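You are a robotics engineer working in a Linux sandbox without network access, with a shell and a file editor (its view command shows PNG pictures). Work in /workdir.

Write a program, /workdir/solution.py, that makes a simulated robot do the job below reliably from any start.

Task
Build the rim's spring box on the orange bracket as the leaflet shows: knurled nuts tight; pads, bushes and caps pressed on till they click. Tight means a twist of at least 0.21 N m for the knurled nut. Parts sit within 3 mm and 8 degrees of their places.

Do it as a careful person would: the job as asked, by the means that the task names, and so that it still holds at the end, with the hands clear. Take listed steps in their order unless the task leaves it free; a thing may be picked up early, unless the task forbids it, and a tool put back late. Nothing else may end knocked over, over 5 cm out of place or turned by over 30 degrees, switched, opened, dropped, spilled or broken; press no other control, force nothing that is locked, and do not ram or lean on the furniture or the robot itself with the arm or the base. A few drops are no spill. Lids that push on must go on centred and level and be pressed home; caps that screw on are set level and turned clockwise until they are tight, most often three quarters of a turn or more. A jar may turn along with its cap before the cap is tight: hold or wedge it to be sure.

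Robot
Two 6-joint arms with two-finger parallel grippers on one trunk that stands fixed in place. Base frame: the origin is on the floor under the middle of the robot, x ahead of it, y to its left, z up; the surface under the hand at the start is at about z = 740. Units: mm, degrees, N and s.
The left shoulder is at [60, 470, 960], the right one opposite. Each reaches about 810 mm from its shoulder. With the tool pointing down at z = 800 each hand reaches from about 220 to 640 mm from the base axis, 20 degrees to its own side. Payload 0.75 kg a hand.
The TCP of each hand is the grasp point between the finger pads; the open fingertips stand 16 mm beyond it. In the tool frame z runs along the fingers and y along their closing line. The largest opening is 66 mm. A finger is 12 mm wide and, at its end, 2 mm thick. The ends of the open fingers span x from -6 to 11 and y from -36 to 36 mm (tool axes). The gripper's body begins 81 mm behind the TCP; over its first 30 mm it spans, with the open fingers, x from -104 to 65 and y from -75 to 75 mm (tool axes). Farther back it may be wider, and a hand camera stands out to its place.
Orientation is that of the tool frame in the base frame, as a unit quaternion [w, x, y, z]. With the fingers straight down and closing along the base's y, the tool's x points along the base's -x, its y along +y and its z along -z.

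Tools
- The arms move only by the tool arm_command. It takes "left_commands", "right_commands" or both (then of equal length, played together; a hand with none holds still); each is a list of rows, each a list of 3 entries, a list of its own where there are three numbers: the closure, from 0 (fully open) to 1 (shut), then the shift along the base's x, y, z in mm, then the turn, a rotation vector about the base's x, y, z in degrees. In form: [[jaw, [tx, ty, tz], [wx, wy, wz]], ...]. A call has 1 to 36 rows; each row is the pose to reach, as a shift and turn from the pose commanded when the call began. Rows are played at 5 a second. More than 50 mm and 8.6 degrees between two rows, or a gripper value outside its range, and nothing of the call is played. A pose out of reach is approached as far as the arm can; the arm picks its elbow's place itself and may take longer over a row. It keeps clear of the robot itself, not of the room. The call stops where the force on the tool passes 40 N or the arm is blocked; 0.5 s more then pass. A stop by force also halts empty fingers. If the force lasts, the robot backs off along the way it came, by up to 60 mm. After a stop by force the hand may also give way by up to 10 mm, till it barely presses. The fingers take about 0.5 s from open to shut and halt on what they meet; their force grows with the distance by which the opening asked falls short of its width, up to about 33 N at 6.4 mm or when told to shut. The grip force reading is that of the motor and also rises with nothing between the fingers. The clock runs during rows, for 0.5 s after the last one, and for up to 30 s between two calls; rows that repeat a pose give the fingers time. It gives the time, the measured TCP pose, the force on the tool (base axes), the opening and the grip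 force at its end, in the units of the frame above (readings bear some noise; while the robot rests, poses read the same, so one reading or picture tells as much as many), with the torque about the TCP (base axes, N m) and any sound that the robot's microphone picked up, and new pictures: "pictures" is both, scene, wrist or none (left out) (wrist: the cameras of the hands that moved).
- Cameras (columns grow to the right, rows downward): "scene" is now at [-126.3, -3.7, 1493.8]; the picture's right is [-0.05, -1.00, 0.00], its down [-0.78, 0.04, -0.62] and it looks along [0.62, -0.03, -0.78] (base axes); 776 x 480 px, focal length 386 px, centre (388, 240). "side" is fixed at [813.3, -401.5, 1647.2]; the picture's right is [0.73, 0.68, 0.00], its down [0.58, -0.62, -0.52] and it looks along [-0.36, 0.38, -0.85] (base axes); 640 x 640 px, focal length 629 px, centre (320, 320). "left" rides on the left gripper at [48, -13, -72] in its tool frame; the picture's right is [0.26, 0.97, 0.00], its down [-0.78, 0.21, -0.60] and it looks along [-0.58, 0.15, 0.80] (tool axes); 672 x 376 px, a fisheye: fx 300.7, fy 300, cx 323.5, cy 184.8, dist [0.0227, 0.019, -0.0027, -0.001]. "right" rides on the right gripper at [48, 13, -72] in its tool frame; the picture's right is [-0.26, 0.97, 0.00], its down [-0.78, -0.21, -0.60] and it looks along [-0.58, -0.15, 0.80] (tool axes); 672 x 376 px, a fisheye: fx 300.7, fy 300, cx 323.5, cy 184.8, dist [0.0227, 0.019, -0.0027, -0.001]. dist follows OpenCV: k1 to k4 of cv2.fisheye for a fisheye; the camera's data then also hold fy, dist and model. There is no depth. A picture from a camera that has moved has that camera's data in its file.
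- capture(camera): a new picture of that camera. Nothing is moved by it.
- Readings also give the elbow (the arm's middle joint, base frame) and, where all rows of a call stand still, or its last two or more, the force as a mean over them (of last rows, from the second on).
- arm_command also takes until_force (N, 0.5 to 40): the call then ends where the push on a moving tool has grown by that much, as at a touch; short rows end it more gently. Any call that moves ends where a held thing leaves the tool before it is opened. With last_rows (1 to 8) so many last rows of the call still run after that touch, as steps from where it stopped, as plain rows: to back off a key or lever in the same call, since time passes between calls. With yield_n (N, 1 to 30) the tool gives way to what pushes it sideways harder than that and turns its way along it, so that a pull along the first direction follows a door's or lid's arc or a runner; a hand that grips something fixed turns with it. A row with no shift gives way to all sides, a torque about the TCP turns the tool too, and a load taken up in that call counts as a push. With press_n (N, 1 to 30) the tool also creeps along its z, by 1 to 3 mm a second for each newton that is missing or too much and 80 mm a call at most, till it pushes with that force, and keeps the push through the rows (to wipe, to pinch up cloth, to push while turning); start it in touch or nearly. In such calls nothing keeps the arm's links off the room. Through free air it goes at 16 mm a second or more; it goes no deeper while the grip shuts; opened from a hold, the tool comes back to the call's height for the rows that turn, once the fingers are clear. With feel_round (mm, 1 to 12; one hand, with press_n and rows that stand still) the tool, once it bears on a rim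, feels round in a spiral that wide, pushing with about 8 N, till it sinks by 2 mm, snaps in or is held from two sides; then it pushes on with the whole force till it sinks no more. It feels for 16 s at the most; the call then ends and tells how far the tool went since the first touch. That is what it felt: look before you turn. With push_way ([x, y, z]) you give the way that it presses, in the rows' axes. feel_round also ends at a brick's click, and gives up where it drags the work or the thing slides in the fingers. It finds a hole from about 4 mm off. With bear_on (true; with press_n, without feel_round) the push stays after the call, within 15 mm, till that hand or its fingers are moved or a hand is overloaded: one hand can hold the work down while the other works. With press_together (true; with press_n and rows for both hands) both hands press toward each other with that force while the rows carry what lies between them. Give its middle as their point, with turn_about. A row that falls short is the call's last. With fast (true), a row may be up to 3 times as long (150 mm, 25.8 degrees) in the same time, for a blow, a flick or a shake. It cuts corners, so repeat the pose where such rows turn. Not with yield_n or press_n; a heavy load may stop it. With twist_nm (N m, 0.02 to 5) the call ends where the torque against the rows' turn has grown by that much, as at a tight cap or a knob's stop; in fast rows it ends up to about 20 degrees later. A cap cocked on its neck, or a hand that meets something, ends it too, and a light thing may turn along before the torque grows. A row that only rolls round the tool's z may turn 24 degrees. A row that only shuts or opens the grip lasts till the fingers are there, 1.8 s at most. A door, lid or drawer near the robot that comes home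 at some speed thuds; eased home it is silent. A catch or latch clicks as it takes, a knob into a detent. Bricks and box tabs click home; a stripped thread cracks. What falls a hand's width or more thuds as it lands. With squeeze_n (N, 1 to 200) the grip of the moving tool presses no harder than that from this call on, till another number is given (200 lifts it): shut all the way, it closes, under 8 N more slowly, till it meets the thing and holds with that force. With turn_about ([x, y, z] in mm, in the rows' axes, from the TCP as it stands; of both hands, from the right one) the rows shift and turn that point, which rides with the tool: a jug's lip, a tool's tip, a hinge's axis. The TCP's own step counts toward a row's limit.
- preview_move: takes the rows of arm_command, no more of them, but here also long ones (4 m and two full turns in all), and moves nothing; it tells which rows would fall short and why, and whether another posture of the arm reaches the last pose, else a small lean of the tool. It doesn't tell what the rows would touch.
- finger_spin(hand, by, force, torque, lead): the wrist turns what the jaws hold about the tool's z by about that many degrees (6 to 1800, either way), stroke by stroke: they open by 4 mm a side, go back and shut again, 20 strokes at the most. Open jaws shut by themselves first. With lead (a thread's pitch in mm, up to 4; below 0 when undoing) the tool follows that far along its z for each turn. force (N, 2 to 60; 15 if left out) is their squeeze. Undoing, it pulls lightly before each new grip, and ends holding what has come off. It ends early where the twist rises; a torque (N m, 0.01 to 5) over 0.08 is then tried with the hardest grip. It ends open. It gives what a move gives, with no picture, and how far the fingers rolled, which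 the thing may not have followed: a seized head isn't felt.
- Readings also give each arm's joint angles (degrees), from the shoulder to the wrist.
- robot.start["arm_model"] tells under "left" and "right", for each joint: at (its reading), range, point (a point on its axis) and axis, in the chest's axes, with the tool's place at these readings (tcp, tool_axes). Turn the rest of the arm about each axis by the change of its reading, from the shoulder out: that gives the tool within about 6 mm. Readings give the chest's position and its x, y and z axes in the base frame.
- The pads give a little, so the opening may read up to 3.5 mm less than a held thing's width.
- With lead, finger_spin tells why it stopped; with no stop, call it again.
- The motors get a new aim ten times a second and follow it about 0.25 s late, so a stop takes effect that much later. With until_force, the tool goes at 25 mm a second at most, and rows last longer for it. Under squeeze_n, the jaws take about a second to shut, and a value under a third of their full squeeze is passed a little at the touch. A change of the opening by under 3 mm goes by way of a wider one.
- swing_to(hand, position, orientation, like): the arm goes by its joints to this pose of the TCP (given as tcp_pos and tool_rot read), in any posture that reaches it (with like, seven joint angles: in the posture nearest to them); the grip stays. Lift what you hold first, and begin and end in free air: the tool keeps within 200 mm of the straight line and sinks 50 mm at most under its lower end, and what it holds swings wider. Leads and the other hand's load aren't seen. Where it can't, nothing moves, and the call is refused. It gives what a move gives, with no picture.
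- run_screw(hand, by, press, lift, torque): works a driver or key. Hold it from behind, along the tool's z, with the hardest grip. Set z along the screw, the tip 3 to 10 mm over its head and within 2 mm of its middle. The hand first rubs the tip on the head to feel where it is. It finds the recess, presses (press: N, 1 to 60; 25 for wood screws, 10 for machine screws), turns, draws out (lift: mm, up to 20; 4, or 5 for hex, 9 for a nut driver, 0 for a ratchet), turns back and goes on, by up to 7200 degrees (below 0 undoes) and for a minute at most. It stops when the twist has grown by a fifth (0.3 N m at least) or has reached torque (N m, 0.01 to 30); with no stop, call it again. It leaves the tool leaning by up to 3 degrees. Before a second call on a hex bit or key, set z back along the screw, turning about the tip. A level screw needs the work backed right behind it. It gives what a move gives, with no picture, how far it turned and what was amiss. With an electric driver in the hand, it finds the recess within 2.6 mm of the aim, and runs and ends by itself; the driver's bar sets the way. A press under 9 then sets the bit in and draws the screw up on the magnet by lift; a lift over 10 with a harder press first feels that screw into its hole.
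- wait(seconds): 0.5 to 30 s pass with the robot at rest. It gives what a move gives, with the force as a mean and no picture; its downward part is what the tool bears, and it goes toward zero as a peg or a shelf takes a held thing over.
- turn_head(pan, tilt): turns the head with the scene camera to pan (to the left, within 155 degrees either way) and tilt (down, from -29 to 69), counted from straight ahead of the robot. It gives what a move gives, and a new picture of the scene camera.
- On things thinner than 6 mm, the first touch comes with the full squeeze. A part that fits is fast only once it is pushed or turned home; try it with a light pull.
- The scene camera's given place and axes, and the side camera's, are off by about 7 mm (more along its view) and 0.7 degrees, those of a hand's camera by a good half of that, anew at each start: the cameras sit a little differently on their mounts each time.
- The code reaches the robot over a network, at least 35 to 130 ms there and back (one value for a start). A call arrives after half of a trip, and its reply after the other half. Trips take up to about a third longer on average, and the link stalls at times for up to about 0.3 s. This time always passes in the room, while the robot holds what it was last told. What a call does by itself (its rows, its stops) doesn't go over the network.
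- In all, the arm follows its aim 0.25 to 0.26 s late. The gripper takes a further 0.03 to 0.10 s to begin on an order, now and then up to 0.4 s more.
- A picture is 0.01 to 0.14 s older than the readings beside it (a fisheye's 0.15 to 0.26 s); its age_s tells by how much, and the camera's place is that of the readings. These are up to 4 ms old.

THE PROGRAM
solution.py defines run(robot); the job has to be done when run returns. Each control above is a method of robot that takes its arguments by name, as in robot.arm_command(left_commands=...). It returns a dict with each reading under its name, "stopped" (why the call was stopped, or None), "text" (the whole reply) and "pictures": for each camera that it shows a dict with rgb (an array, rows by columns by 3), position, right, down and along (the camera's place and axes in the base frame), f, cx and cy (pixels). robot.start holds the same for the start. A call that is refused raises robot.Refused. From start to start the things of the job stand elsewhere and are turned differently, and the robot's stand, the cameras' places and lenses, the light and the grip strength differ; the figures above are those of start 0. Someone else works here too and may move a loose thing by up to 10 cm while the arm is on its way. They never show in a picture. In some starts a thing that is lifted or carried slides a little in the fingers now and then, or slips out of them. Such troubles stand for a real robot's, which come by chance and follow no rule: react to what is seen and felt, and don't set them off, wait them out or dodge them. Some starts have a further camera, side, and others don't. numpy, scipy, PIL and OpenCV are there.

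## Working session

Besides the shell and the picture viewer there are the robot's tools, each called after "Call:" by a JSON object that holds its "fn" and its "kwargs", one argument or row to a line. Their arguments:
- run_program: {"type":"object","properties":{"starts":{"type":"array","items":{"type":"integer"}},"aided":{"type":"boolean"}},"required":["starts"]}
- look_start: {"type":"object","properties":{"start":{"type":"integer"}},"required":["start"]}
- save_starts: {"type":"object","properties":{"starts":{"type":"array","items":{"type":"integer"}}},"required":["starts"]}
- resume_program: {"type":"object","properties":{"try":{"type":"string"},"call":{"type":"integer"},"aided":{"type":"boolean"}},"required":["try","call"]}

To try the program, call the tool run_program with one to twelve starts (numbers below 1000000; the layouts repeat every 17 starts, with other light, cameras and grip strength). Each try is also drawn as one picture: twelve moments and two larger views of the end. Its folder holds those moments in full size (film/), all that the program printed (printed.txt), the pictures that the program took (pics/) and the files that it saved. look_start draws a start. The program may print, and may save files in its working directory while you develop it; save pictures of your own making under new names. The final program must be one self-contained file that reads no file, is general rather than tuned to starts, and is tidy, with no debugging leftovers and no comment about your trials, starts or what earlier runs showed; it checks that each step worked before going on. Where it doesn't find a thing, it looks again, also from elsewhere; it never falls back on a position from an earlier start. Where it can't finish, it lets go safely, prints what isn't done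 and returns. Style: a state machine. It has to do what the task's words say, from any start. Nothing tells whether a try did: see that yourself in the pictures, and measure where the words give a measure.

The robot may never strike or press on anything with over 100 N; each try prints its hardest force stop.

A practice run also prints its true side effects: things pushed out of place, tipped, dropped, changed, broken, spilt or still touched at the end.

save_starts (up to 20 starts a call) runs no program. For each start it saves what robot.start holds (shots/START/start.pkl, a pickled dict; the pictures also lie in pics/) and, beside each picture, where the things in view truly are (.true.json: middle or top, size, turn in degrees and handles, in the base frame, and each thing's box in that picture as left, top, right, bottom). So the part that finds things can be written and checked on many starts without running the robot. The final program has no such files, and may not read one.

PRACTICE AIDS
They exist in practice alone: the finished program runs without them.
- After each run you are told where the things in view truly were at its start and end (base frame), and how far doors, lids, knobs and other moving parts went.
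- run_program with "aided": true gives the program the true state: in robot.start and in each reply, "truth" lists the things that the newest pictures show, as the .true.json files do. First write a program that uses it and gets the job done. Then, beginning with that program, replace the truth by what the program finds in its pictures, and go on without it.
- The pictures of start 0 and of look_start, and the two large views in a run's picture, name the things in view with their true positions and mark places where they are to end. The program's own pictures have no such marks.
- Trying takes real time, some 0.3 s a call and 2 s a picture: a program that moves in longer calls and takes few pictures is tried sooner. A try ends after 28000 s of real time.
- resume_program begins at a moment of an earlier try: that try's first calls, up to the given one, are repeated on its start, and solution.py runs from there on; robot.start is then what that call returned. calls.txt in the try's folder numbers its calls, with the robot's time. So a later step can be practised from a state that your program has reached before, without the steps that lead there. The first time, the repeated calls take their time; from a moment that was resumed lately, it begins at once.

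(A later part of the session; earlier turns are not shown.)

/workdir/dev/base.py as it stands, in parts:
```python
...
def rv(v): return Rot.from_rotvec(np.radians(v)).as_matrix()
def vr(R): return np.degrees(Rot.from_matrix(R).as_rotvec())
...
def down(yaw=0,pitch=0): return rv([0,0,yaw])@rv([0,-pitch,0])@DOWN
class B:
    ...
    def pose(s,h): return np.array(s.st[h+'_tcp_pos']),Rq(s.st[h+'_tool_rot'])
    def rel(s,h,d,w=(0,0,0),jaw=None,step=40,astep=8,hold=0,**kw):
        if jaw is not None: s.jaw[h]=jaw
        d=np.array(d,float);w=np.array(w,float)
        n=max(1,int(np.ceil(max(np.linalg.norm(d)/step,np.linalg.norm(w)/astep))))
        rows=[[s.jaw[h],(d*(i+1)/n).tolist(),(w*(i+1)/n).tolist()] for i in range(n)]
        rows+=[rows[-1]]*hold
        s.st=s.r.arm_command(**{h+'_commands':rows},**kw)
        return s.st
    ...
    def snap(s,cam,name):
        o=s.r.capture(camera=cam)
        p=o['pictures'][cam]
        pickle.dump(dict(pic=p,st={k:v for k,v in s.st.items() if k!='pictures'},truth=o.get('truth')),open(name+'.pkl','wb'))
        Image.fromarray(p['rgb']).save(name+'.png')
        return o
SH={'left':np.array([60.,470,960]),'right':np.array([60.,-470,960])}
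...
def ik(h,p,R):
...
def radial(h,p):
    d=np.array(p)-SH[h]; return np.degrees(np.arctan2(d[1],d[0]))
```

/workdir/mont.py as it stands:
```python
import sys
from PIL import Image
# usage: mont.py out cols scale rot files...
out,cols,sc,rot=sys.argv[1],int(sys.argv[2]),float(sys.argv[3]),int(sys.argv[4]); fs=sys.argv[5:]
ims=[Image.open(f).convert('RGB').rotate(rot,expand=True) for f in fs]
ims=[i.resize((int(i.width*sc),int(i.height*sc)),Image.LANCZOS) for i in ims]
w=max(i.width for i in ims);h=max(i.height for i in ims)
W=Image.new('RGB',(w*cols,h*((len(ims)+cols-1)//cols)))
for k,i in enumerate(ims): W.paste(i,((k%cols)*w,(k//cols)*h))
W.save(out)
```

View /workdir/m.png

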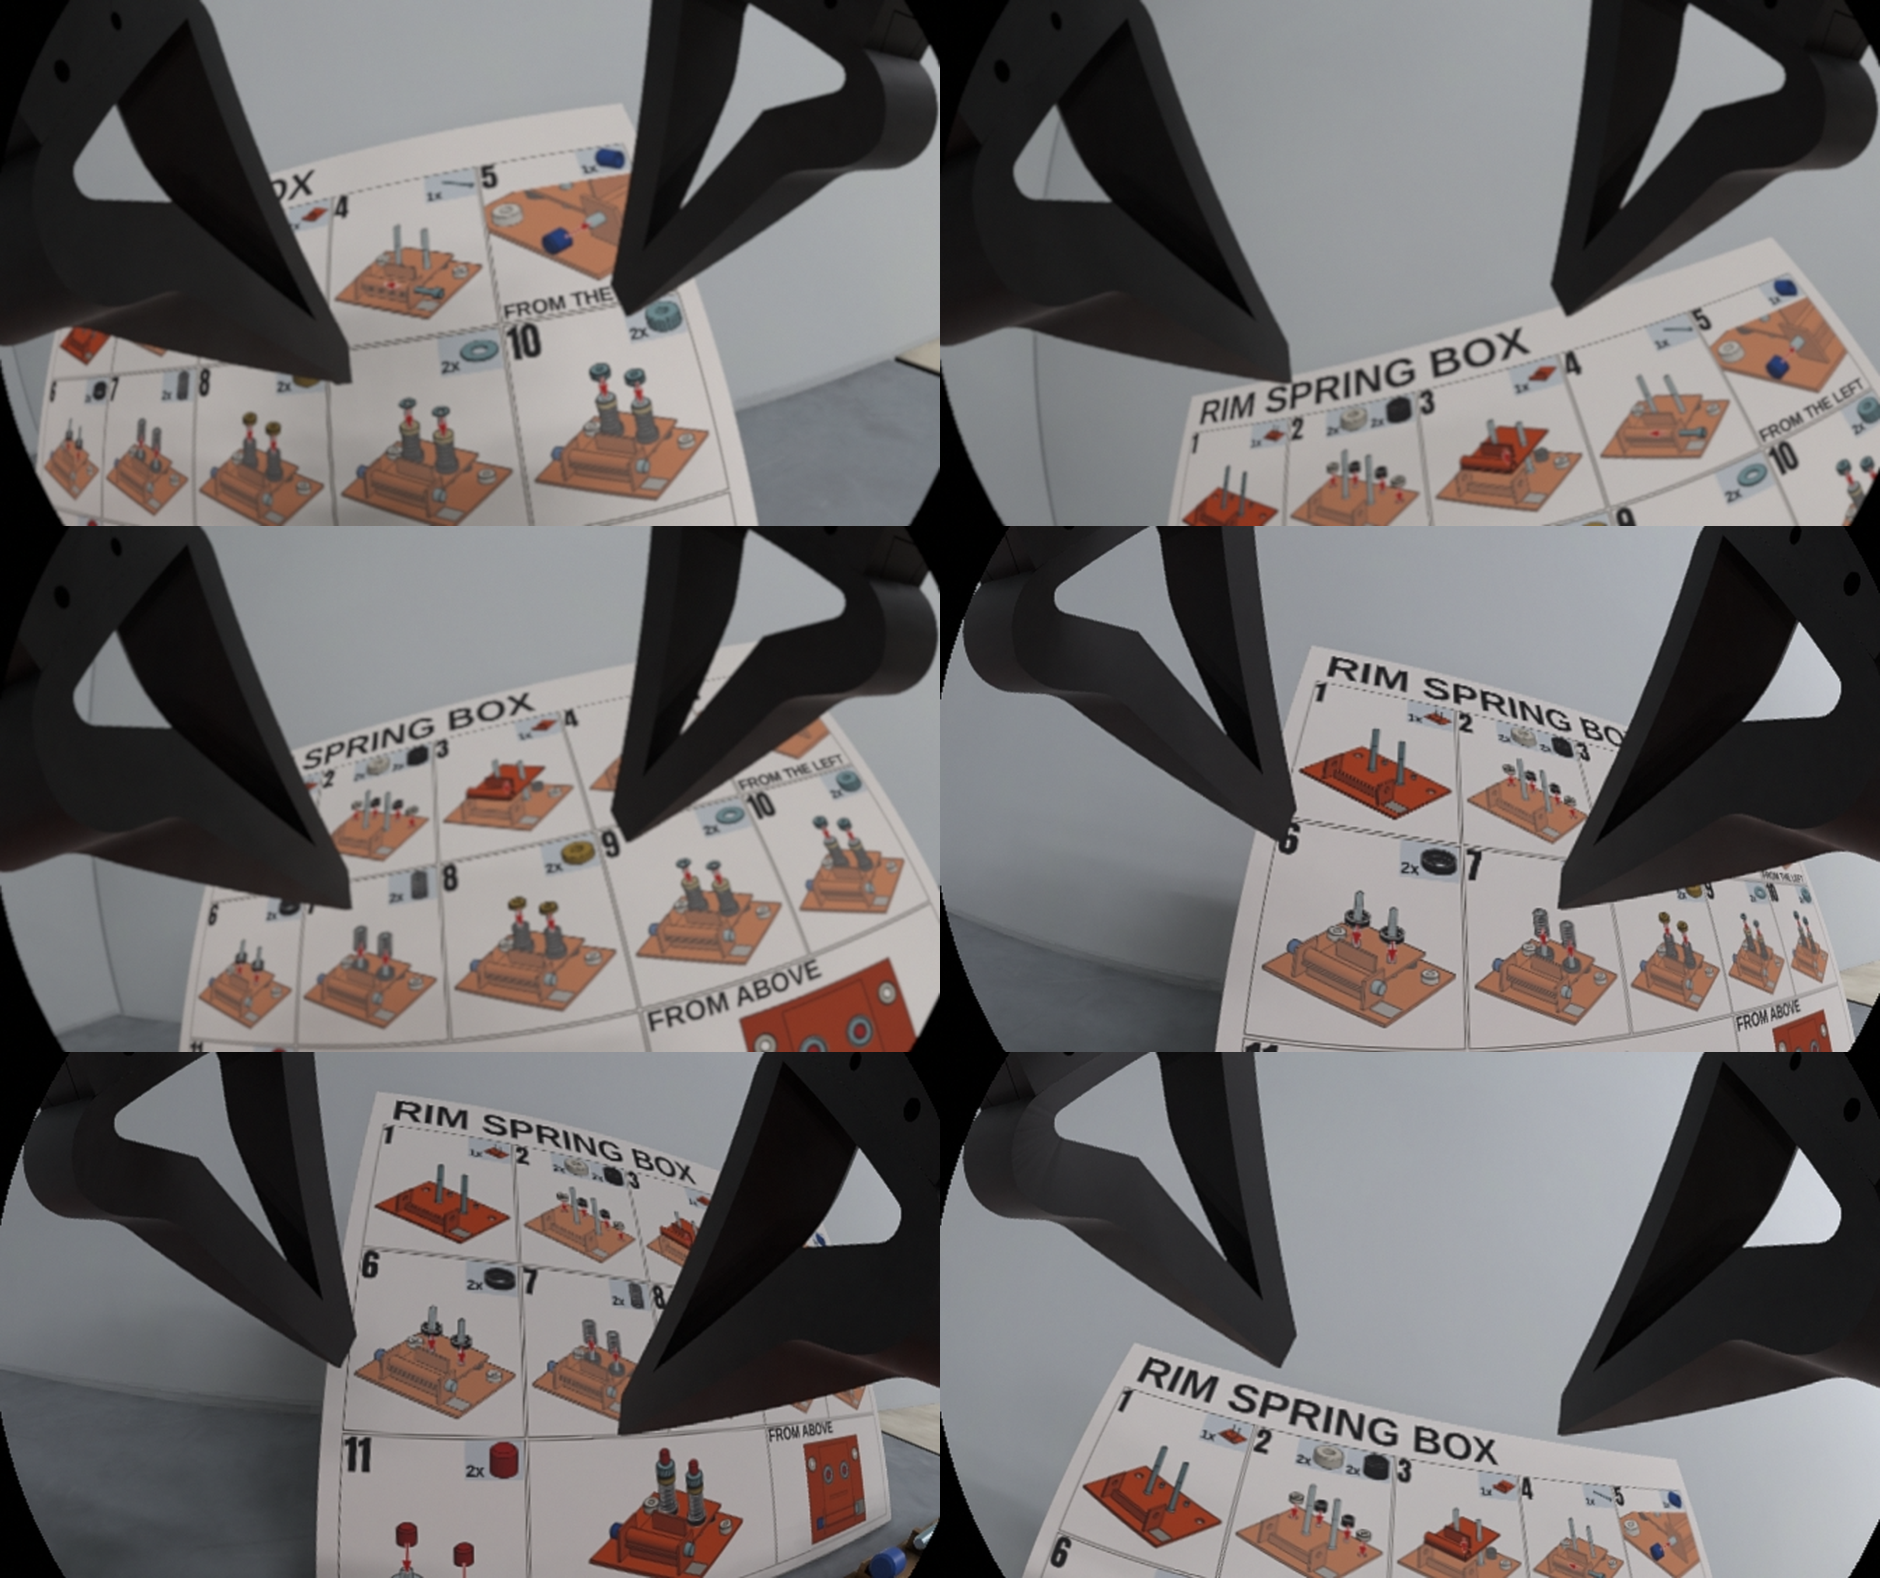

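```bash
cd /workdir; cat >> dev/base.py <<'E'
class C(B):
    """tracks the commanded pose"""
    def __init__(s,robot):
        B.__init__(s,robot); s.cmd={h:s.pose(h) for h in SH}
    def to(s,h,p,R=None,quiet=False,**kw):
        p0,R0=s.cmd[h]
        if R is None: R=R0
        p=np.array(p,float)
        s.rel(h,p-p0,vr(R@R0.T),**kw); s.cmd[h]=(p,R)
        p0,R0=s.pose(h)
        if not quiet: print(h,'to',np.round(p,1),'err',np.round(p0-p,1),np.round(vr(R0@R.T),1),'F',s.st[h+'_force'],'gap',s.st[h+'_finger_gap'],s.st['stopped'],'t',s.st['time'], 'REACH' if 'out of reach' in s.st['text'] else '')
E
cat > solution.py <<'E'
import sys,os
sys.path.insert(0,'/workdir/dev')
from base import *
def run(robot):
    b=C(robot)
    b.to('left',[350,350,1000],down(0))
    b.to('right',[400,-350,1000],down(0))
    i=0
    for h,p,pi,dy in [('left',[440,290,860],0,0),('left',[450,270,810],0,0),('left',[450,270,810],0,60),('left',[560,240,860],0,0),('left',[620,250,820],20,0),('left',[620,250,800],30,-30),('left',[600,200,900],20,0),('left',[520,70,880],20,0),('left',[560,80,830],35,0),('left',[610,70,840],40,-25),('left',[590,50,880],40,0),('left',[500,90,820],20,-10),('left',[350,350,1000],0,0),
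        ('right',[490,-240,880],0,0),('right',[500,-290,820],0,-20),('right',[520,-220,840],0,0),('right',[450,-230,820],0,-20),('right',[640,-260,840],20,-20),('right',[640,-180,840],30,0),('right',[560,-100,880],30,0),('right',[560,-50,840],40,15),('right',[610,-50,850],45,30),('right',[480,-50,830],15,-10),('right',[400,-350,1000],0,0)]:
        b.to(h,p,down(radial(h,p)+dy,pi),hold=1)
        b.snap(h,f'c{i}'); i+=1
    h='right'
    p=[440,-20,900]; b.to(h,p,down(radial(h,p),15),jaw=1)
    p=[440,-20,790]; b.to(h,p,down(radial(h,p),15))
    b.snap(h,f'c{i}'); i+=1
    b.snap('side',f'c{i}'); i+=1
E
```

```text
(no output)
```

Call:
{"fn": "run_program", "kwargs": {
  "starts": [0],
  "aided": true
}}

```text
start 0: the program ran to its end; ended at 55 s after 54 calls; force stops 0; side effects: none; picture: runs/005_start0/film.png
truly, at the start (base frame, mm): rim bracket middle [587.0, 13.0, 794.0], turned -82.0 degrees; rocker plate middle [647.0, 245.0, 754.0], turned -95.0 degrees; hinge pin middle [671.0, -267.0, 770.0], turned 0.0 degrees; spring cup middle [471.0, 290.0, 757.0], turned -117.0 degrees; coil spring middle [574.0, -196.0, 774.0], turned -99.0 degrees; spring keeper middle [559.0, -295.0, 758.0], turned -99.0 degrees; keeper washer middle [521.0, -188.0, 761.0], turned -99.0 degrees; spring cup middle [448.0, 245.0, 757.0], turned -117.0 degrees; coil spring middle [566.0, -245.0, 774.0], turned -29.0 degrees; spring keeper middle [551.0, -344.0, 758.0], turned -99.0 degrees; keeper washer middle [514.0, -238.0, 761.0], turned -99.0 degrees; pin cap middle [670.0, -147.0, 770.0], turned 0.0 degrees; bump pad middle [447.0, 358.0, 760.0], turned -117.0 degrees; mounting bush middle [402.0, 269.0, 759.0], turned -117.0 degrees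; knurled nut middle [507.0, -287.0, 758.0], turned -99.0 degrees; thread cap middle [463.0, -230.0, 759.0], turned -99.0 degrees
truly, at the end (base frame, mm): rim bracket middle [587.0, 13.0, 794.0], turned -82.0 degrees; rocker plate middle [647.0, 245.0, 754.0], turned -95.0 degrees; hinge pin middle [671.0, -267.0, 770.0], turned 0.0 degrees; spring cup middle [471.0, 290.0, 757.0], turned -117.0 degrees; coil spring middle [574.0, -196.0, 774.0], turned -99.0 degrees; spring keeper middle [559.0, -295.0, 758.0], turned -99.0 degrees; keeper washer middle [521.0, -188.0, 761.0], turned -99.0 degrees; spring cup middle [448.0, 245.0, 757.0], turned -117.0 degrees; coil spring middle [566.0, -245.0, 774.0], turned -29.0 degrees; spring keeper middle [551.0, -344.0, 758.0], turned -99.0 degrees; keeper washer middle [514.0, -238.0, 761.0], turned -99.0 degrees; pin cap middle [670.0, -147.0, 770.0], turned 0.0 degrees; bump pad middle [447.0, 358.0, 760.0], turned -117.0 degrees; mounting bush middle [402.0, 269.0, 759.0], turned -117.0 degrees; knurled nut middle [507.0, -287.0, 758.0], turned -99.0 degrees; thread cap middle [463.0, -230.0, 759.0], turned -99.0 degrees
 3.6  0.2] [ 0.2 -0.2 -0.2] F [0.7, 0.4, 0.9] gap 66.2 None t 9.8 
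left to [560. 240. 860.] err [-5.2  1.  -2.5] [-0.3  0.9 -0.1] F [-8.4, 3.2, 0.0] gap 66.2 None t 12.5 
left to [620. 250. 820.] err [-2.2  0.4  1. ] [-0.6  0.4 -0.1] F [2.3, -0.5, 2.7] gap 66.2 None t 14.2 
left to [620. 250. 800.] err [-1.2 -0.1  2.5] [-0.5  0.2 -0.4] F [0.7, -0.4, 0.9] gap 66.2 None t 16.1 
left to [600. 200. 900.] err [ -6.3   3.  -22.5] [ 0.   2.5 -0.3] F [0.9, -0.4, -3.6] gap 66.2 None t 18.1 
left to [520.  70. 880.] err [-4.5  4.  -4.4] [-0.2  1.1 -0.3] F [-7.4, 6.0, -1.1] gap 66.2 None t 20.0 
left to [560.  80. 830.] err [-1.9  5.3  0.9] [-0.3  0.6 -0.5] F [0.2, -0.7, 2.3] gap 66.2 None t 21.4 
left to [610.  70. 840.] err [-3.   5.5 -5.3] [-0.1  1.1 -0. ] F [-8.8, 5.6, 0.4] gap 66.2 None t 23.1 
left to [590.  50. 880.] err [ -4.8   3.5 -22. ] [ 0.8  2.2 -0.8] F [9.7, -6.7, -2.0] gap 66.2 None t 24.8 
left to [500.  90. 820.] err [ -3.3   6.1 -15.1] [ 0.3  1.6 -0.2] F [6.9, -6.0, -3.5] gap 66.2 None t 26.4 
left to [ 350.  350. 1000.] err [-1.1 -0.6 -0.6] [-0.5  0.8  0.1] F [3.9, -0.7, -0.3] gap 66.2 None t 29.3 
right to [ 490. -240.  880.] err [-5.7 -1.8  4.2] [ 0.8  0.8 -0.1] F [-4.3, -2.2, 0.4] gap 66.2 None t 31.4 
right to [ 500. -290.  820.] err [-3.7  0.7  7.5] [ 1.  -0.2  0.3] F [1.1, -0.6, 1.6] gap 66.2 None t 33.3 
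right to [ 520. -220.  840.] err [-3.6 -2.8  2. ] [ 0.7  0.8 -0.4] F [-5.5, -3.5, 0.6] gap 66.2 None t 35.2 
right to [ 450. -230.  820.] err [-4.7 -2.8 -6.8] [0.1 1.3 0.2] F [6.0, 3.9, -3.1] gap 66.2 None t 36.8 
right to [ 640. -260.  840.] err [-3.6 -5.2  0.4] [0.9 0.7 0.3] F [-8.0, -3.3, 1.2] gap 66.2 None t 39.0 
right to [ 640. -180.  840.] err [-3.7 -2.8 -0.9] [0.4 0.9 0.4] F [-4.3, -2.3, 2.8] gap 66.2 None t 40.9 
right to [ 560. -100.  880.] err [ -3.8  -1.1 -13.6] [0.  1.8 0.5] F [8.0, 5.8, -2.9] gap 66.2 None t 42.6 
right to [560. -50. 840.] err [-4.3 -1.7 -0.4] [0.2 1.3 1. ] F [-7.6, -4.1, 1.7] gap 66.2 None t 44.2 
right to [610. -50. 850.] err [-2.8 -6.7 -2.9] [0.2 1.5 0.3] F [-8.4, -4.6, 0.7] gap 66.2 None t 45.7 
right to [480. -50. 830.] err [ -6.8  -4.8 -18.5] [-0.8  1.9  0.3] F [1.1, 1.9, -3.2] gap 66.2 None t 48.0 
right to [ 400. -350. 1000.] err [-0.7  3.5 -0.3] [0.8 0.9 0. ] F [4.6, 2.7, -0.4] gap 66.2 None t 50.9 
right to [440. -20. 900.] err [-5.3 -4.3  0. ] [ 0.3  1.3 -0.1] F [-4.6, -5.7, -0.7] gap 0.1 None t 53.6 
right to [440. -20. 790.] err [-2.6 -2.8  4.7] [0.4 0.9 0.4] F [0.3, 0.5, 1.5] gap 0.1 None t 54.8
```

```bash
cd /workdir; R=runs/005_start0; python3 mont.py m.png 2 1.4 180 $R/c1.png $R/c4.png $R/c5.png $R/c7.png $R/c8.png $R/c9.png;  python3 mont.py m2.png 2 1.4 180 $R/c14.png $R/c15.png $R/c17.png $R/c18.png $R/c20.png $R/c21.png
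```

```text
(no output)
```

View /workdir/m.png

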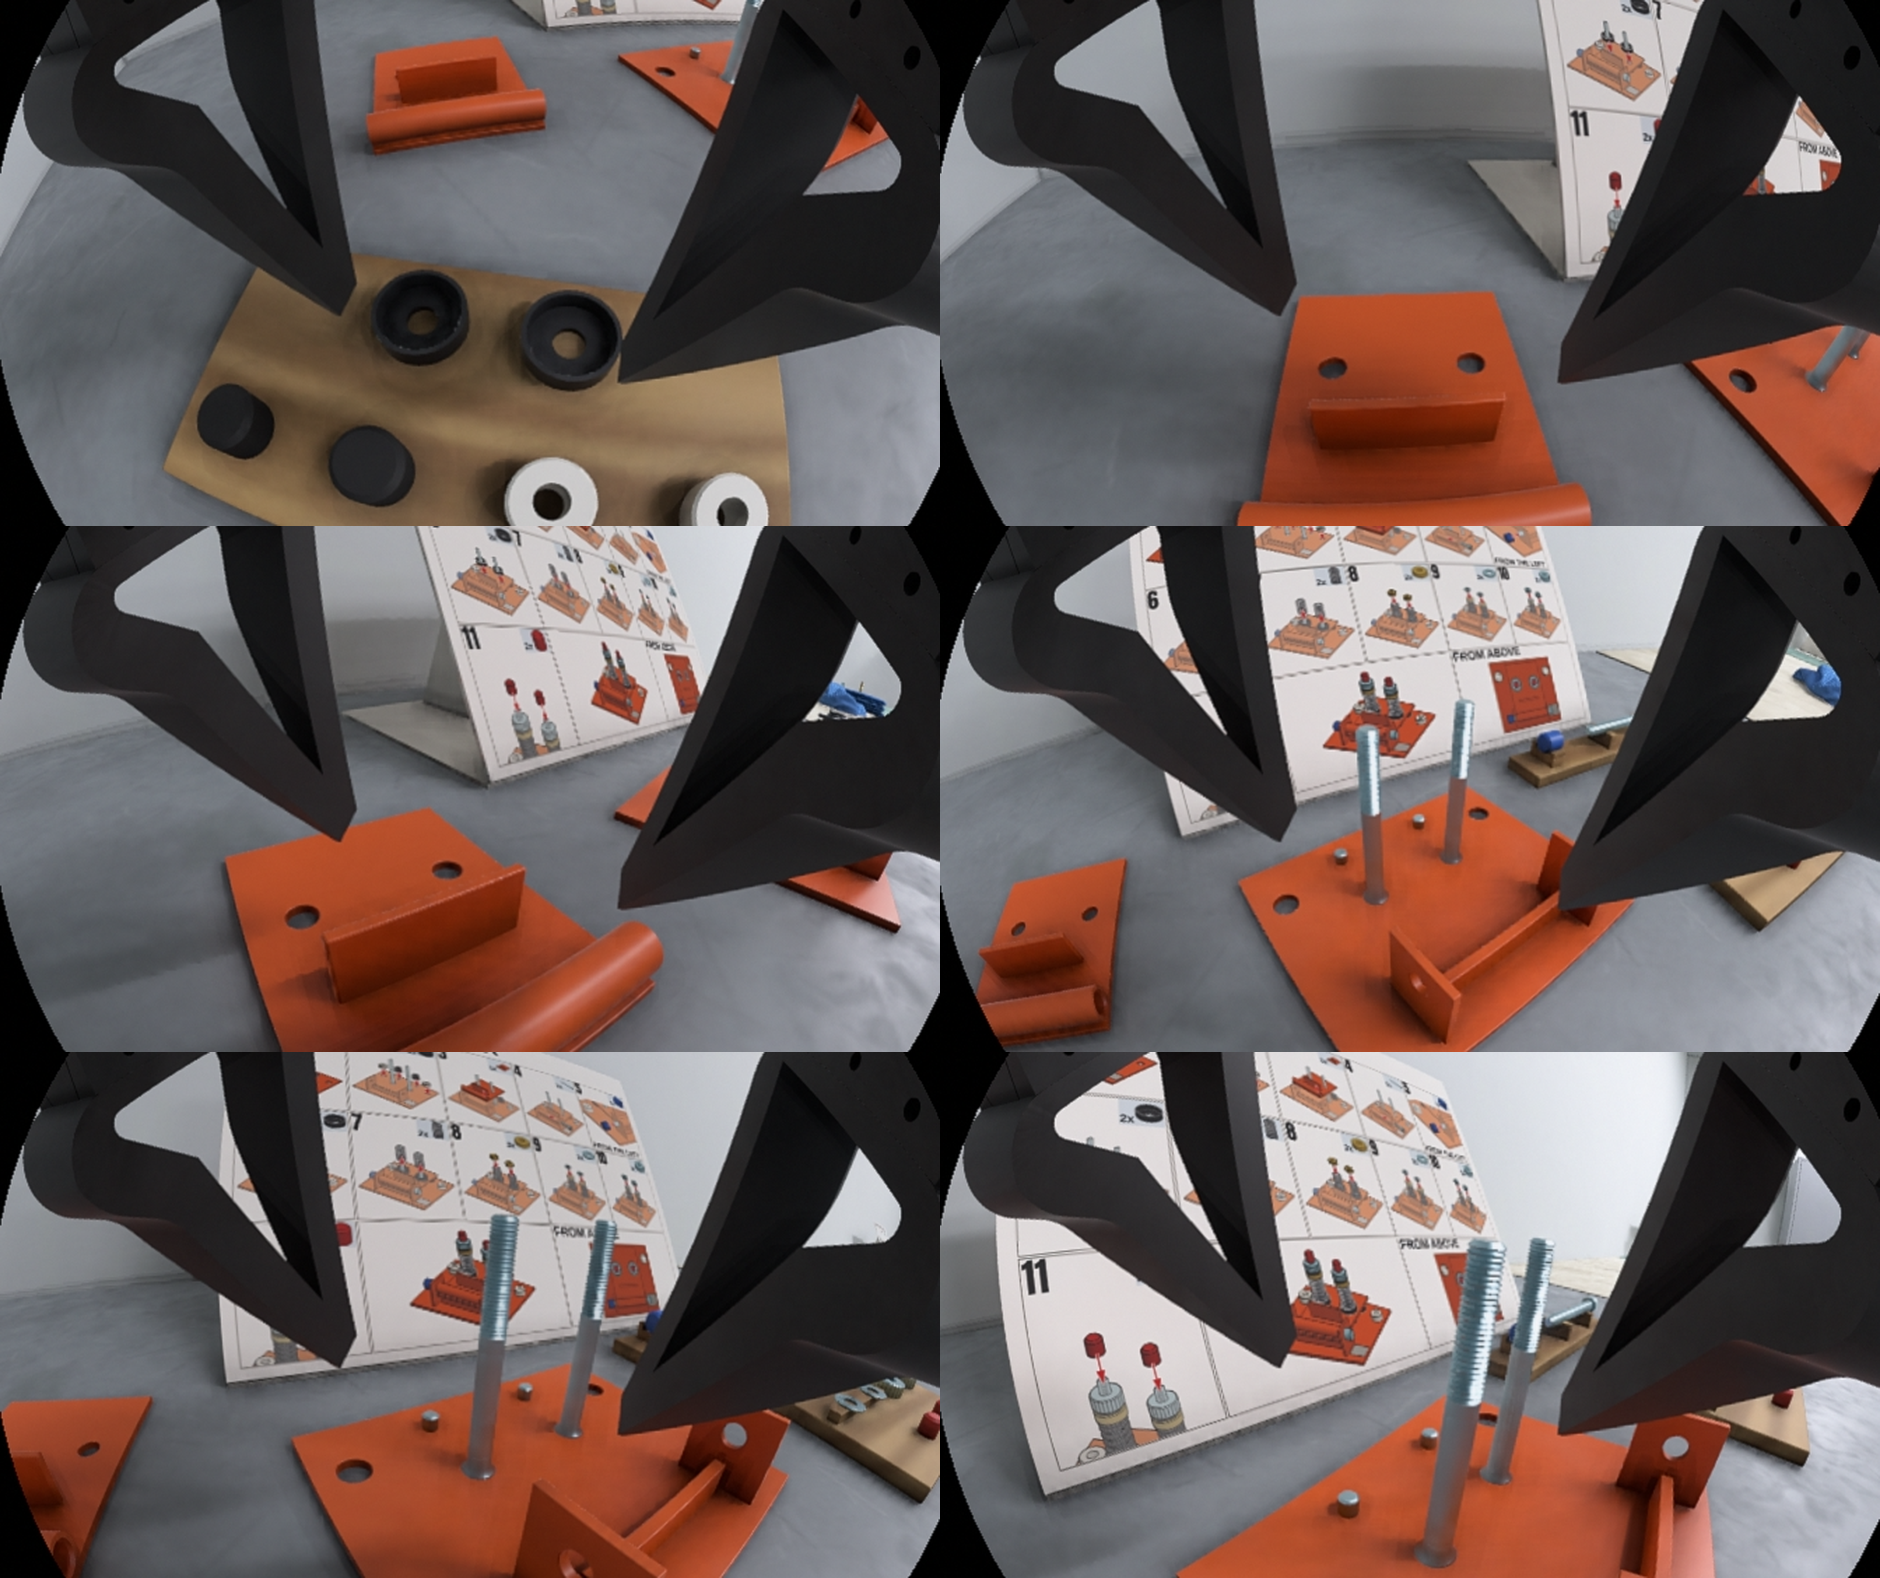

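View /workdir/m2.png

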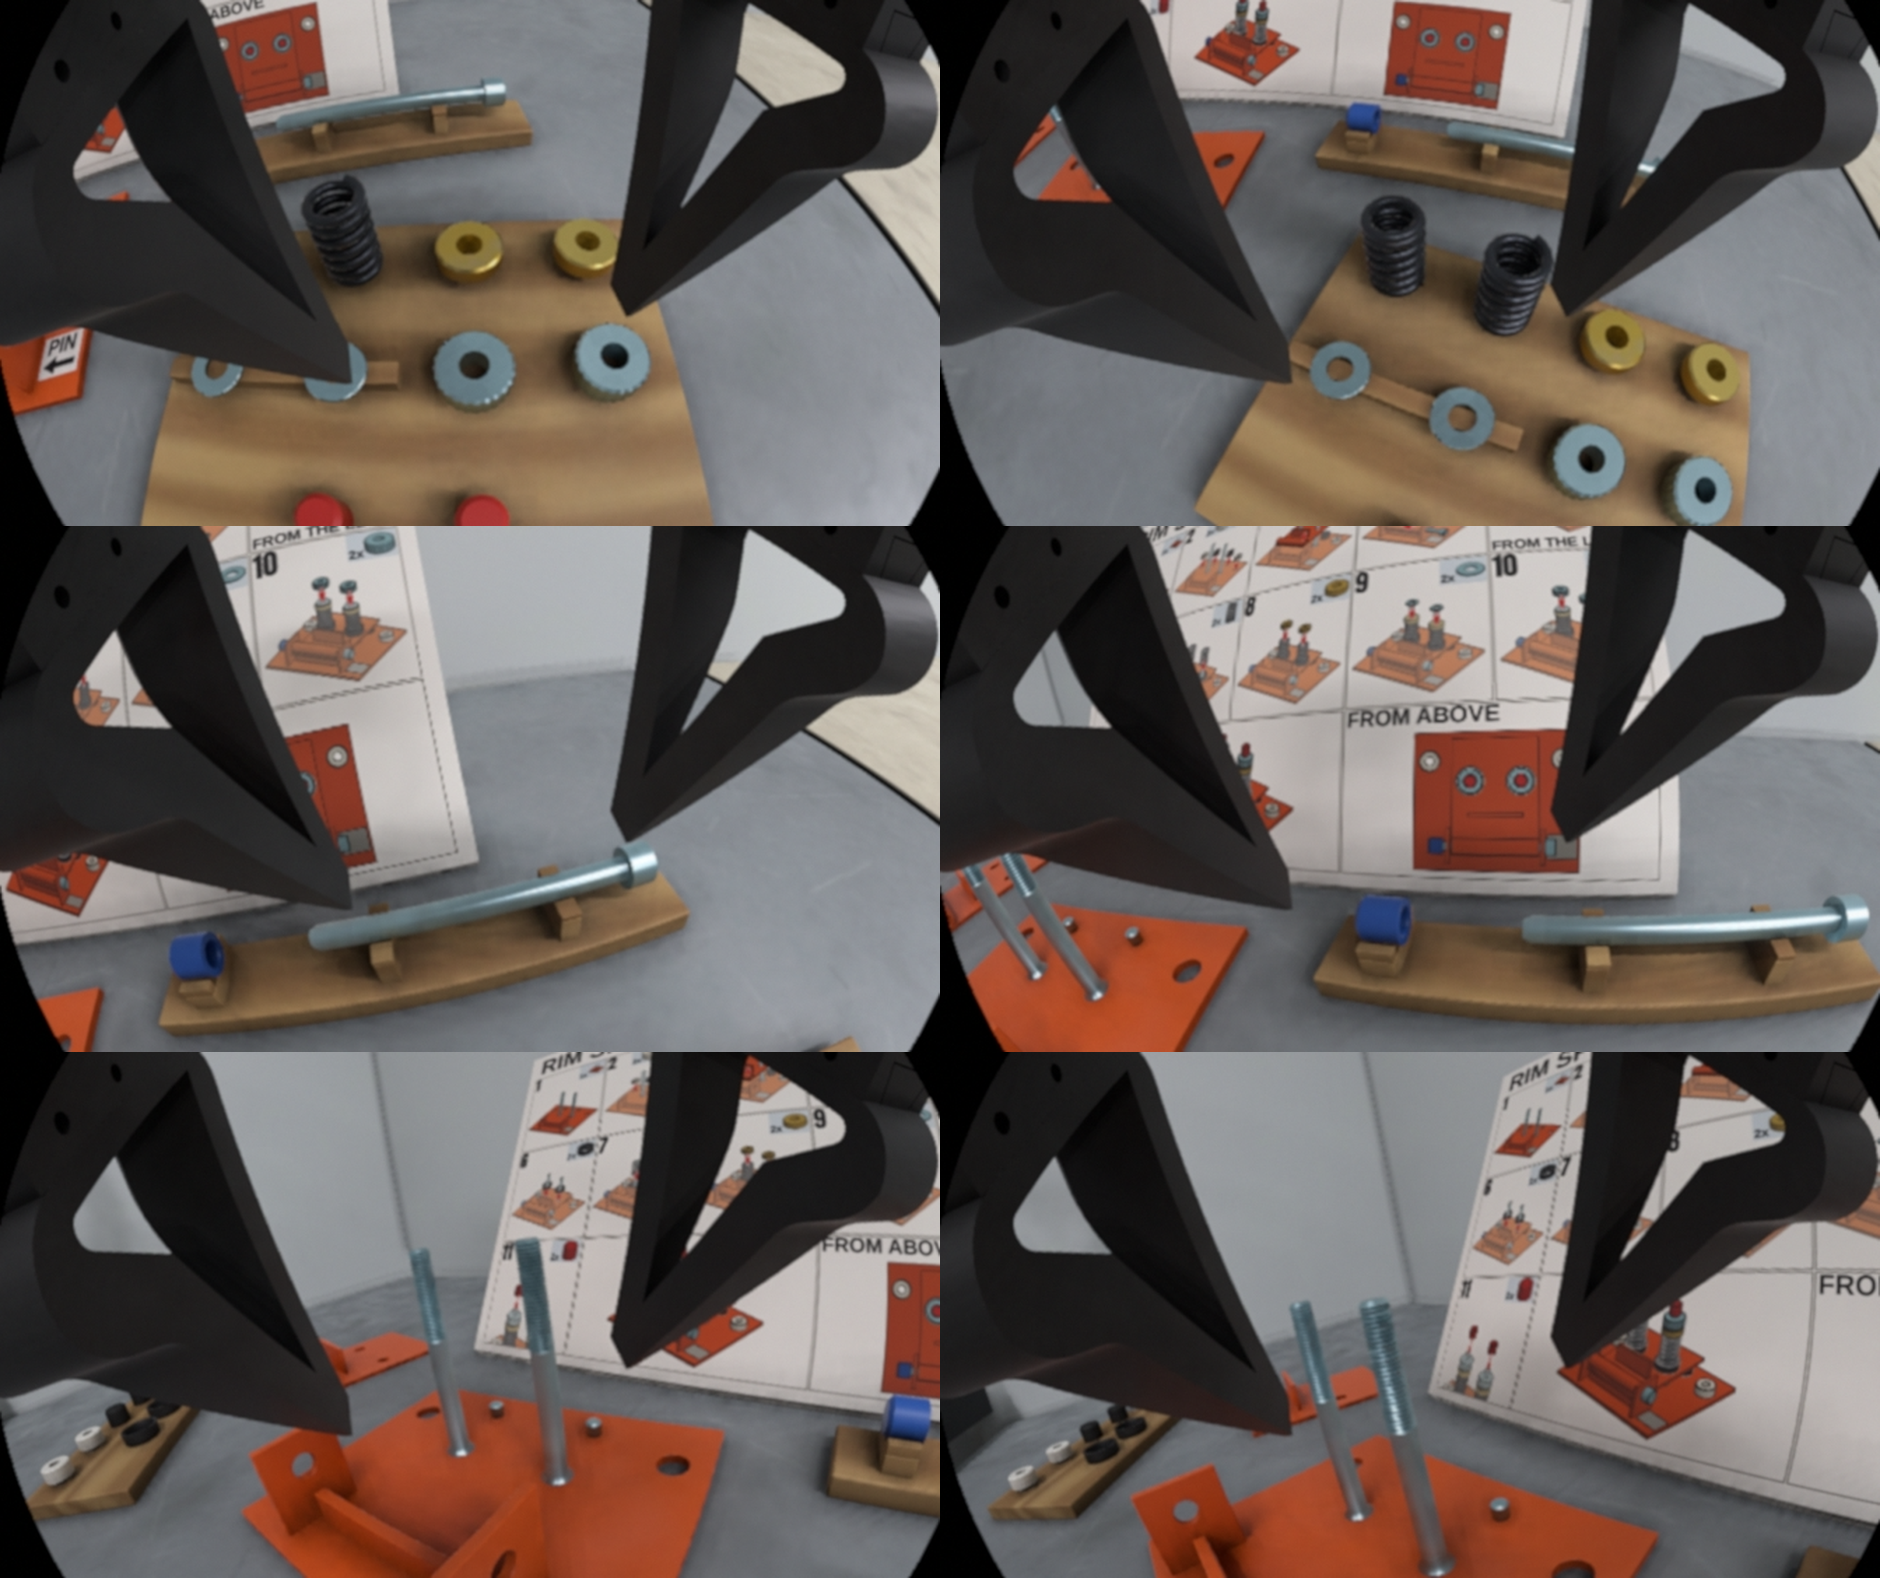

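```bash
cd /workdir; cat > solution.py <<'E'
import sys,os
sys.path.insert(0,'/workdir/dev')
from base import *
def tr(o,n='rim bracket'):
    return [(t['centre'],t['yaw'],t['tilt']) for t in o['truth'] if t['name']==n]
def run(robot):
    b=C(robot)
    b.to('left',[350,350,1000],down(0))
    h='right'
    b.to(h,[520,-50,880],down(8,25))
    b.to(h,[548,-48,815],down(8,25))
    b.snap(h,'a')
    b.to(h,[552,-48,778],down(8,25),step=10)
    b.snap(h,'b')
    b.rel(h,[0,0,0],jaw=1,hold=4); print(b.st['text'])
    print(tr(b.snap('side','c')))
    for i in range(3):
        b.to(h,b.cmd[h][0]+[-12,0,0],step=4,hold=2); print(tr(b.snap('side',f'd{i}')))
    b.snap(h,'e')
    b.rel(h,[0,0,0],jaw=0,hold=4)
    b.to(h,b.cmd[h][0]+[-30,0,100])
E
```

```text
(no output)
```

Call:
{"fn": "run_program", "kwargs": {
  "starts": [0],
  "aided": true
}}

```text
start 0: the program ran to its end; ended at 19 s after 17 calls; force stops 0; side effects: none; picture: runs/006_start0/film.png
truly, at the start (base frame, mm): rim bracket middle [587.0, 13.0, 794.0], turned -82.0 degrees; rocker plate middle [647.0, 245.0, 754.0], turned -95.0 degrees; hinge pin middle [671.0, -267.0, 770.0], turned 0.0 degrees; spring cup middle [471.0, 290.0, 757.0], turned -117.0 degrees; coil spring middle [574.0, -196.0, 774.0], turned -99.0 degrees; spring keeper middle [559.0, -295.0, 758.0], turned -99.0 degrees; keeper washer middle [521.0, -188.0, 761.0], turned -99.0 degrees; spring cup middle [448.0, 245.0, 757.0], turned -117.0 degrees; coil spring middle [566.0, -245.0, 774.0], turned -29.0 degrees; spring keeper middle [551.0, -344.0, 758.0], turned -99.0 degrees; keeper washer middle [514.0, -238.0, 761.0], turned -99.0 degrees; pin cap middle [670.0, -147.0, 770.0], turned 0.0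 degrees; bump pad middle [447.0, 358.0, 760.0], turned -117.0 degrees; mounting bush middle [402.0, 269.0, 759.0], turned -117.0 degrees; knurled nut middle [507.0, -287.0, 758.0], turned -99.0 degrees; thread cap middle [463.0, -230.0, 759.0], turned -99.0 degrees
truly, at the end (base frame, mm): rim bracket middle [569.0, 1.0, 794.0], turned -83.0 degrees; rocker plate middle [647.0, 245.0, 754.0], turned -95.0 degrees; hinge pin middle [671.0, -267.0, 770.0], turned 0.0 degrees; spring cup middle [471.0, 290.0, 757.0], turned -117.0 degrees; coil spring middle [574.0, -196.0, 774.0], turned -99.0 degrees; spring keeper middle [559.0, -295.0, 758.0], turned -99.0 degrees; keeper washer middle [521.0, -188.0, 761.0], turned -99.0 degrees; spring cup middle [448.0, 245.0, 757.0], turned -117.0 degrees; coil spring middle [566.0, -245.0, 774.0], turned -29.0 degrees; spring keeper middle [551.0, -344.0, 758.0], turned -99.0 degrees; keeper washer middle [514.0, -238.0, 761.0], turned -99.0 degrees; pin cap middle [670.0, -147.0, 770.0], turned 0.0 degrees; bump pad middle [447.0, 358.0, 760.0], turned -117.0 degrees; mounting bush middle [402.0, 269.0, 759.0], turned -117.0 degrees; knurled nut middle [507.0, -287.0, 758.0], turned -99.0 degrees; thread cap middle [463.0, -230.0, 759.0], turned -99.0 degrees
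left to [ 350.  350. 1000.] err [0.2 1.2 0. ] [0.  0.7 0.2] F [5.0, -1.8, 0.9] gap 66.2 None t 1.9 
right to [520. -50. 880.] err [-4.  -4.7  0.2] [0.  0.6 0.1] F [-5.7, -5.7, 1.3] gap 66.2 None t 3.6 
right to [548. -48. 815.] err [-4.6 -5.4  0.4] [0.1 0.5 0. ] F [-6.1, -6.5, 1.1] gap 66.2 None t 4.6 
right to [552. -48. 778.] err [-5.9 -2.1  1.4] [0.1 0.5 0.7] F [-4.0, -3.6, 2.5] gap 66.2 None t 6.3 
time: 8.6
left_tcp_pos: [349.4, 351.5, 999.5]
left_tool_rot: [-0.006, -0.002, 1.0, -0.001]
left_force: [5.3, -1.1, 0.4]
left_mean force: [3.87, -1.96, 0.67]
left_torque: [0.11, 0.07, 0.01]
left_finger_gap: 66.2
left_gripper_force: 0.2
left_joint angles: [22.0, -7.0, 0.0, 109.7, 0.4, 78.0, 22.1]
left_elbow: [81.7, 461.1, 1267.1]
right_tcp_pos: [546.1, -48.6, 779.3]
right_tool_rot: [0.213, -0.069, 0.974, 0.02]
right_force: [-9.6, -9.2, 4.6]
right_mean force: [-8.72, -7.39, 3.7]
right_torque: [0.34, -0.14, 0.01]
right_finger_gap: 4.2
right_gripper_force: 32.9
right_joint angles: [45.3, 60.2, 0.0, 48.7, -18.0, 52.1, 45.7]
right_elbow: [264.0, -263.8, 1059.4]
right joints allow a turn about the tool's z of: [130.0, -220.0]
chest position: [-0.0, 0.1, 960.0]
chest axes: [[1.0, 0.0, 0.0001], [0.0, 1.0, 0.0001], [-0.0001, -0.0001, 1.0]]
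head pan, tilt: [-2.6, 51.4]
[([587.0, 12.0, 794.0], -82.0, 0)]
right to [540. -48. 778.] err [ 2.5 -3.2  1. ] [ 1.  -0.5 -0. ] F [10.3, 10.1, 2.7] gap 4.2 None t 10.6 
[([584.0, 10.0, 794.0], -82.0, 0)]
right to [528. -48. 778.] err [ 6.9 -7.5  1.1] [ 1.  -0.6 -0.6] F [10.8, 10.2, 2.1] gap 4.2 None t 12.7 
[([577.0, 5.0, 794.0], -83.0, 0)]
right to [516. -48. 778.] err [ 10.  -11.5   1. ] [ 0.9 -0.5 -1.3] F [10.7, 8.1, 1.1] gap 4.2 None t 14.6 
[([569.0, 1.0, 794.0], -83.0, 0)]
right to [486. -48. 878.] err [ -0.6  -1.8 -14.9] [-0.6  0.8  0.2] F [5.7, 6.5, -0.2] gap 66.1 None t 19.2
```

```bash
cd /workdir; cat >> dev/base.py <<'E'
def fkq(h,q):
    s=-1 if h=='left' else 1
    R=rv([0,0,s*q[0]])@rv([0,q[1],0]); p=SH[h]+R@[59.55,0,300]
    R=R@rv([0,q[3],0]); p=p+R@[0,0,L2]
    R=R@rv([0,0,s*q[4]])@rv([0,q[5],0])@rv([0,0,s*q[6]])
    return p+L3*R[:,2],R
E
cat > solution.py <<'E'
import sys,os
sys.path.insert(0,'/workdir/dev')
from base import *
def run(robot):
    b=C(robot); t0=time.time()
    b.to('left',[400,300,1000],down(-20,80))
    b.to('right',[400,-300,1000],down(20,80))
    for h in SH:
        for j in (0,.25,.5,.7,.85,1):
            b.rel(h,[0,0,0],jaw=j,hold=3); b.snap(h,f'f_{h}_{j}')
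        b.rel(h,[0,0,0],jaw=0,hold=3)
    print('real',time.time()-t0)
    b.to('left',[350,350,1000],down(0))
    log=[]
    h='right'
    for p in ([400,-30,860],[500,-280,850]):
        b.to(h,p,down(radial(h,p),0),hold=2)
        q0=ik(h,*b.cmd[h])[0]
        seq=np.r_[np.arange(0,2,.25),np.arange(2,-2,-.25),np.arange(-2,2,.25),np.arange(2,-.1,-.25)]
        for k,s in enumerate(seq):
            q=q0+s*np.array([1,1,0,1.3,1,1,1.5])*[1,-1,1,1,1,1,1]
            b.to(h,*fkq(h,q),quiet=True)
            log.append(dict(q=q,st={k:v for k,v in b.st.items() if k!='pictures'}))
        print('real',time.time()-t0)
    pickle.dump(log,open('log.pkl','wb'))
E
```

```text
(no output)
```

Call:
{"fn": "run_program", "kwargs": {
  "starts": [0]
}}

```text
start 0: the program ran to its end; ended at 118 s after 129 calls; force stops 0; side effects: none; picture: runs/007_start0/film.png
truly, at the start (base frame, mm): rim bracket middle [587.0, 13.0, 794.0], turned -82.0 degrees; rocker plate middle [647.0, 245.0, 754.0], turned -95.0 degrees; hinge pin middle [671.0, -267.0, 770.0], turned 0.0 degrees; spring cup middle [471.0, 290.0, 757.0], turned -117.0 degrees; coil spring middle [574.0, -196.0, 774.0], turned -99.0 degrees; spring keeper middle [559.0, -295.0, 758.0], turned -99.0 degrees; keeper washer middle [521.0, -188.0, 761.0], turned -99.0 degrees; spring cup middle [448.0, 245.0, 757.0], turned -117.0 degrees; coil spring middle [566.0, -245.0, 774.0], turned -29.0 degrees; spring keeper middle [551.0, -344.0, 758.0], turned -99.0 degrees; keeper washer middle [514.0, -238.0, 761.0], turned -99.0 degrees; pin cap middle [670.0, -147.0, 770.0], turned 0.0 degrees; bump pad middle [447.0, 358.0, 760.0], turned -117.0 degrees; mounting bush middle [402.0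, 269.0, 759.0], turned -117.0 degrees; knurled nut middle [507.0, -287.0, 758.0], turned -99.0 degrees; thread cap middle [463.0, -230.0, 759.0], turned -99.0 degrees
truly, at the end (base frame, mm): rim bracket middle [587.0, 13.0, 794.0], turned -82.0 degrees; rocker plate middle [647.0, 245.0, 754.0], turned -95.0 degrees; hinge pin middle [671.0, -267.0, 770.0], turned 0.0 degrees; spring cup middle [471.0, 290.0, 757.0], turned -117.0 degrees; coil spring middle [574.0, -196.0, 774.0], turned -99.0 degrees; spring keeper middle [559.0, -295.0, 758.0], turned -99.0 degrees; keeper washer middle [521.0, -188.0, 761.0], turned -99.0 degrees; spring cup middle [448.0, 245.0, 757.0], turned -117.0 degrees; coil spring middle [566.0, -245.0, 774.0], turned -29.0 degrees; spring keeper middle [551.0, -344.0, 758.0], turned -99.0 degrees; keeper washer middle [514.0, -238.0, 761.0], turned -99.0 degrees; pin cap middle [670.0, -147.0, 770.0], turned 0.0 degrees; bump pad middle [447.0, 358.0, 760.0], turned -117.0 degrees; mounting bush middle [402.0, 269.0, 759.0], turned -117.0 degrees; knurled nut middle [507.0, -287.0, 758.0], turned -99.0 degrees; thread cap middle [463.0, -230.0, 759.0], turned -99.0 degrees
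left to [ 400.  300. 1000.] err [-0.3  0.2  5.4] [-0.7  0.3 -0.1] F [-0.1, -0.3, 2.4] gap 66.2 None t 3.0 
right to [ 400. -300. 1000.] err [-0.1 -1.   7.3] [0.7 0.2 0.6] F [-0.7, 0.2, 2.3] gap 66.2 None t 5.9 
real 46.861958742141724
left to [ 350.  350. 1000.] err [-3.6  1.4  1.5] [-0.6 -0.2 -0.1] F [-5.1, 1.9, -2.1] gap 65.9 None t 34.7 
right to [400. -30. 860.] err [-2.4 -2.1  0.7] [ 0.4  1.  -0.4] F [-5.4, -6.9, -0.6] gap 66.0 None t 38.1 
real 86.6946108341217
right to [ 500. -280.  850.] err [-4.7 -2.  -5.5] [ 0.3  1.7 -0. ] F [7.9, 2.8, -1.9] gap 66.0 None t 79.4 
real 122.99163842201233
```

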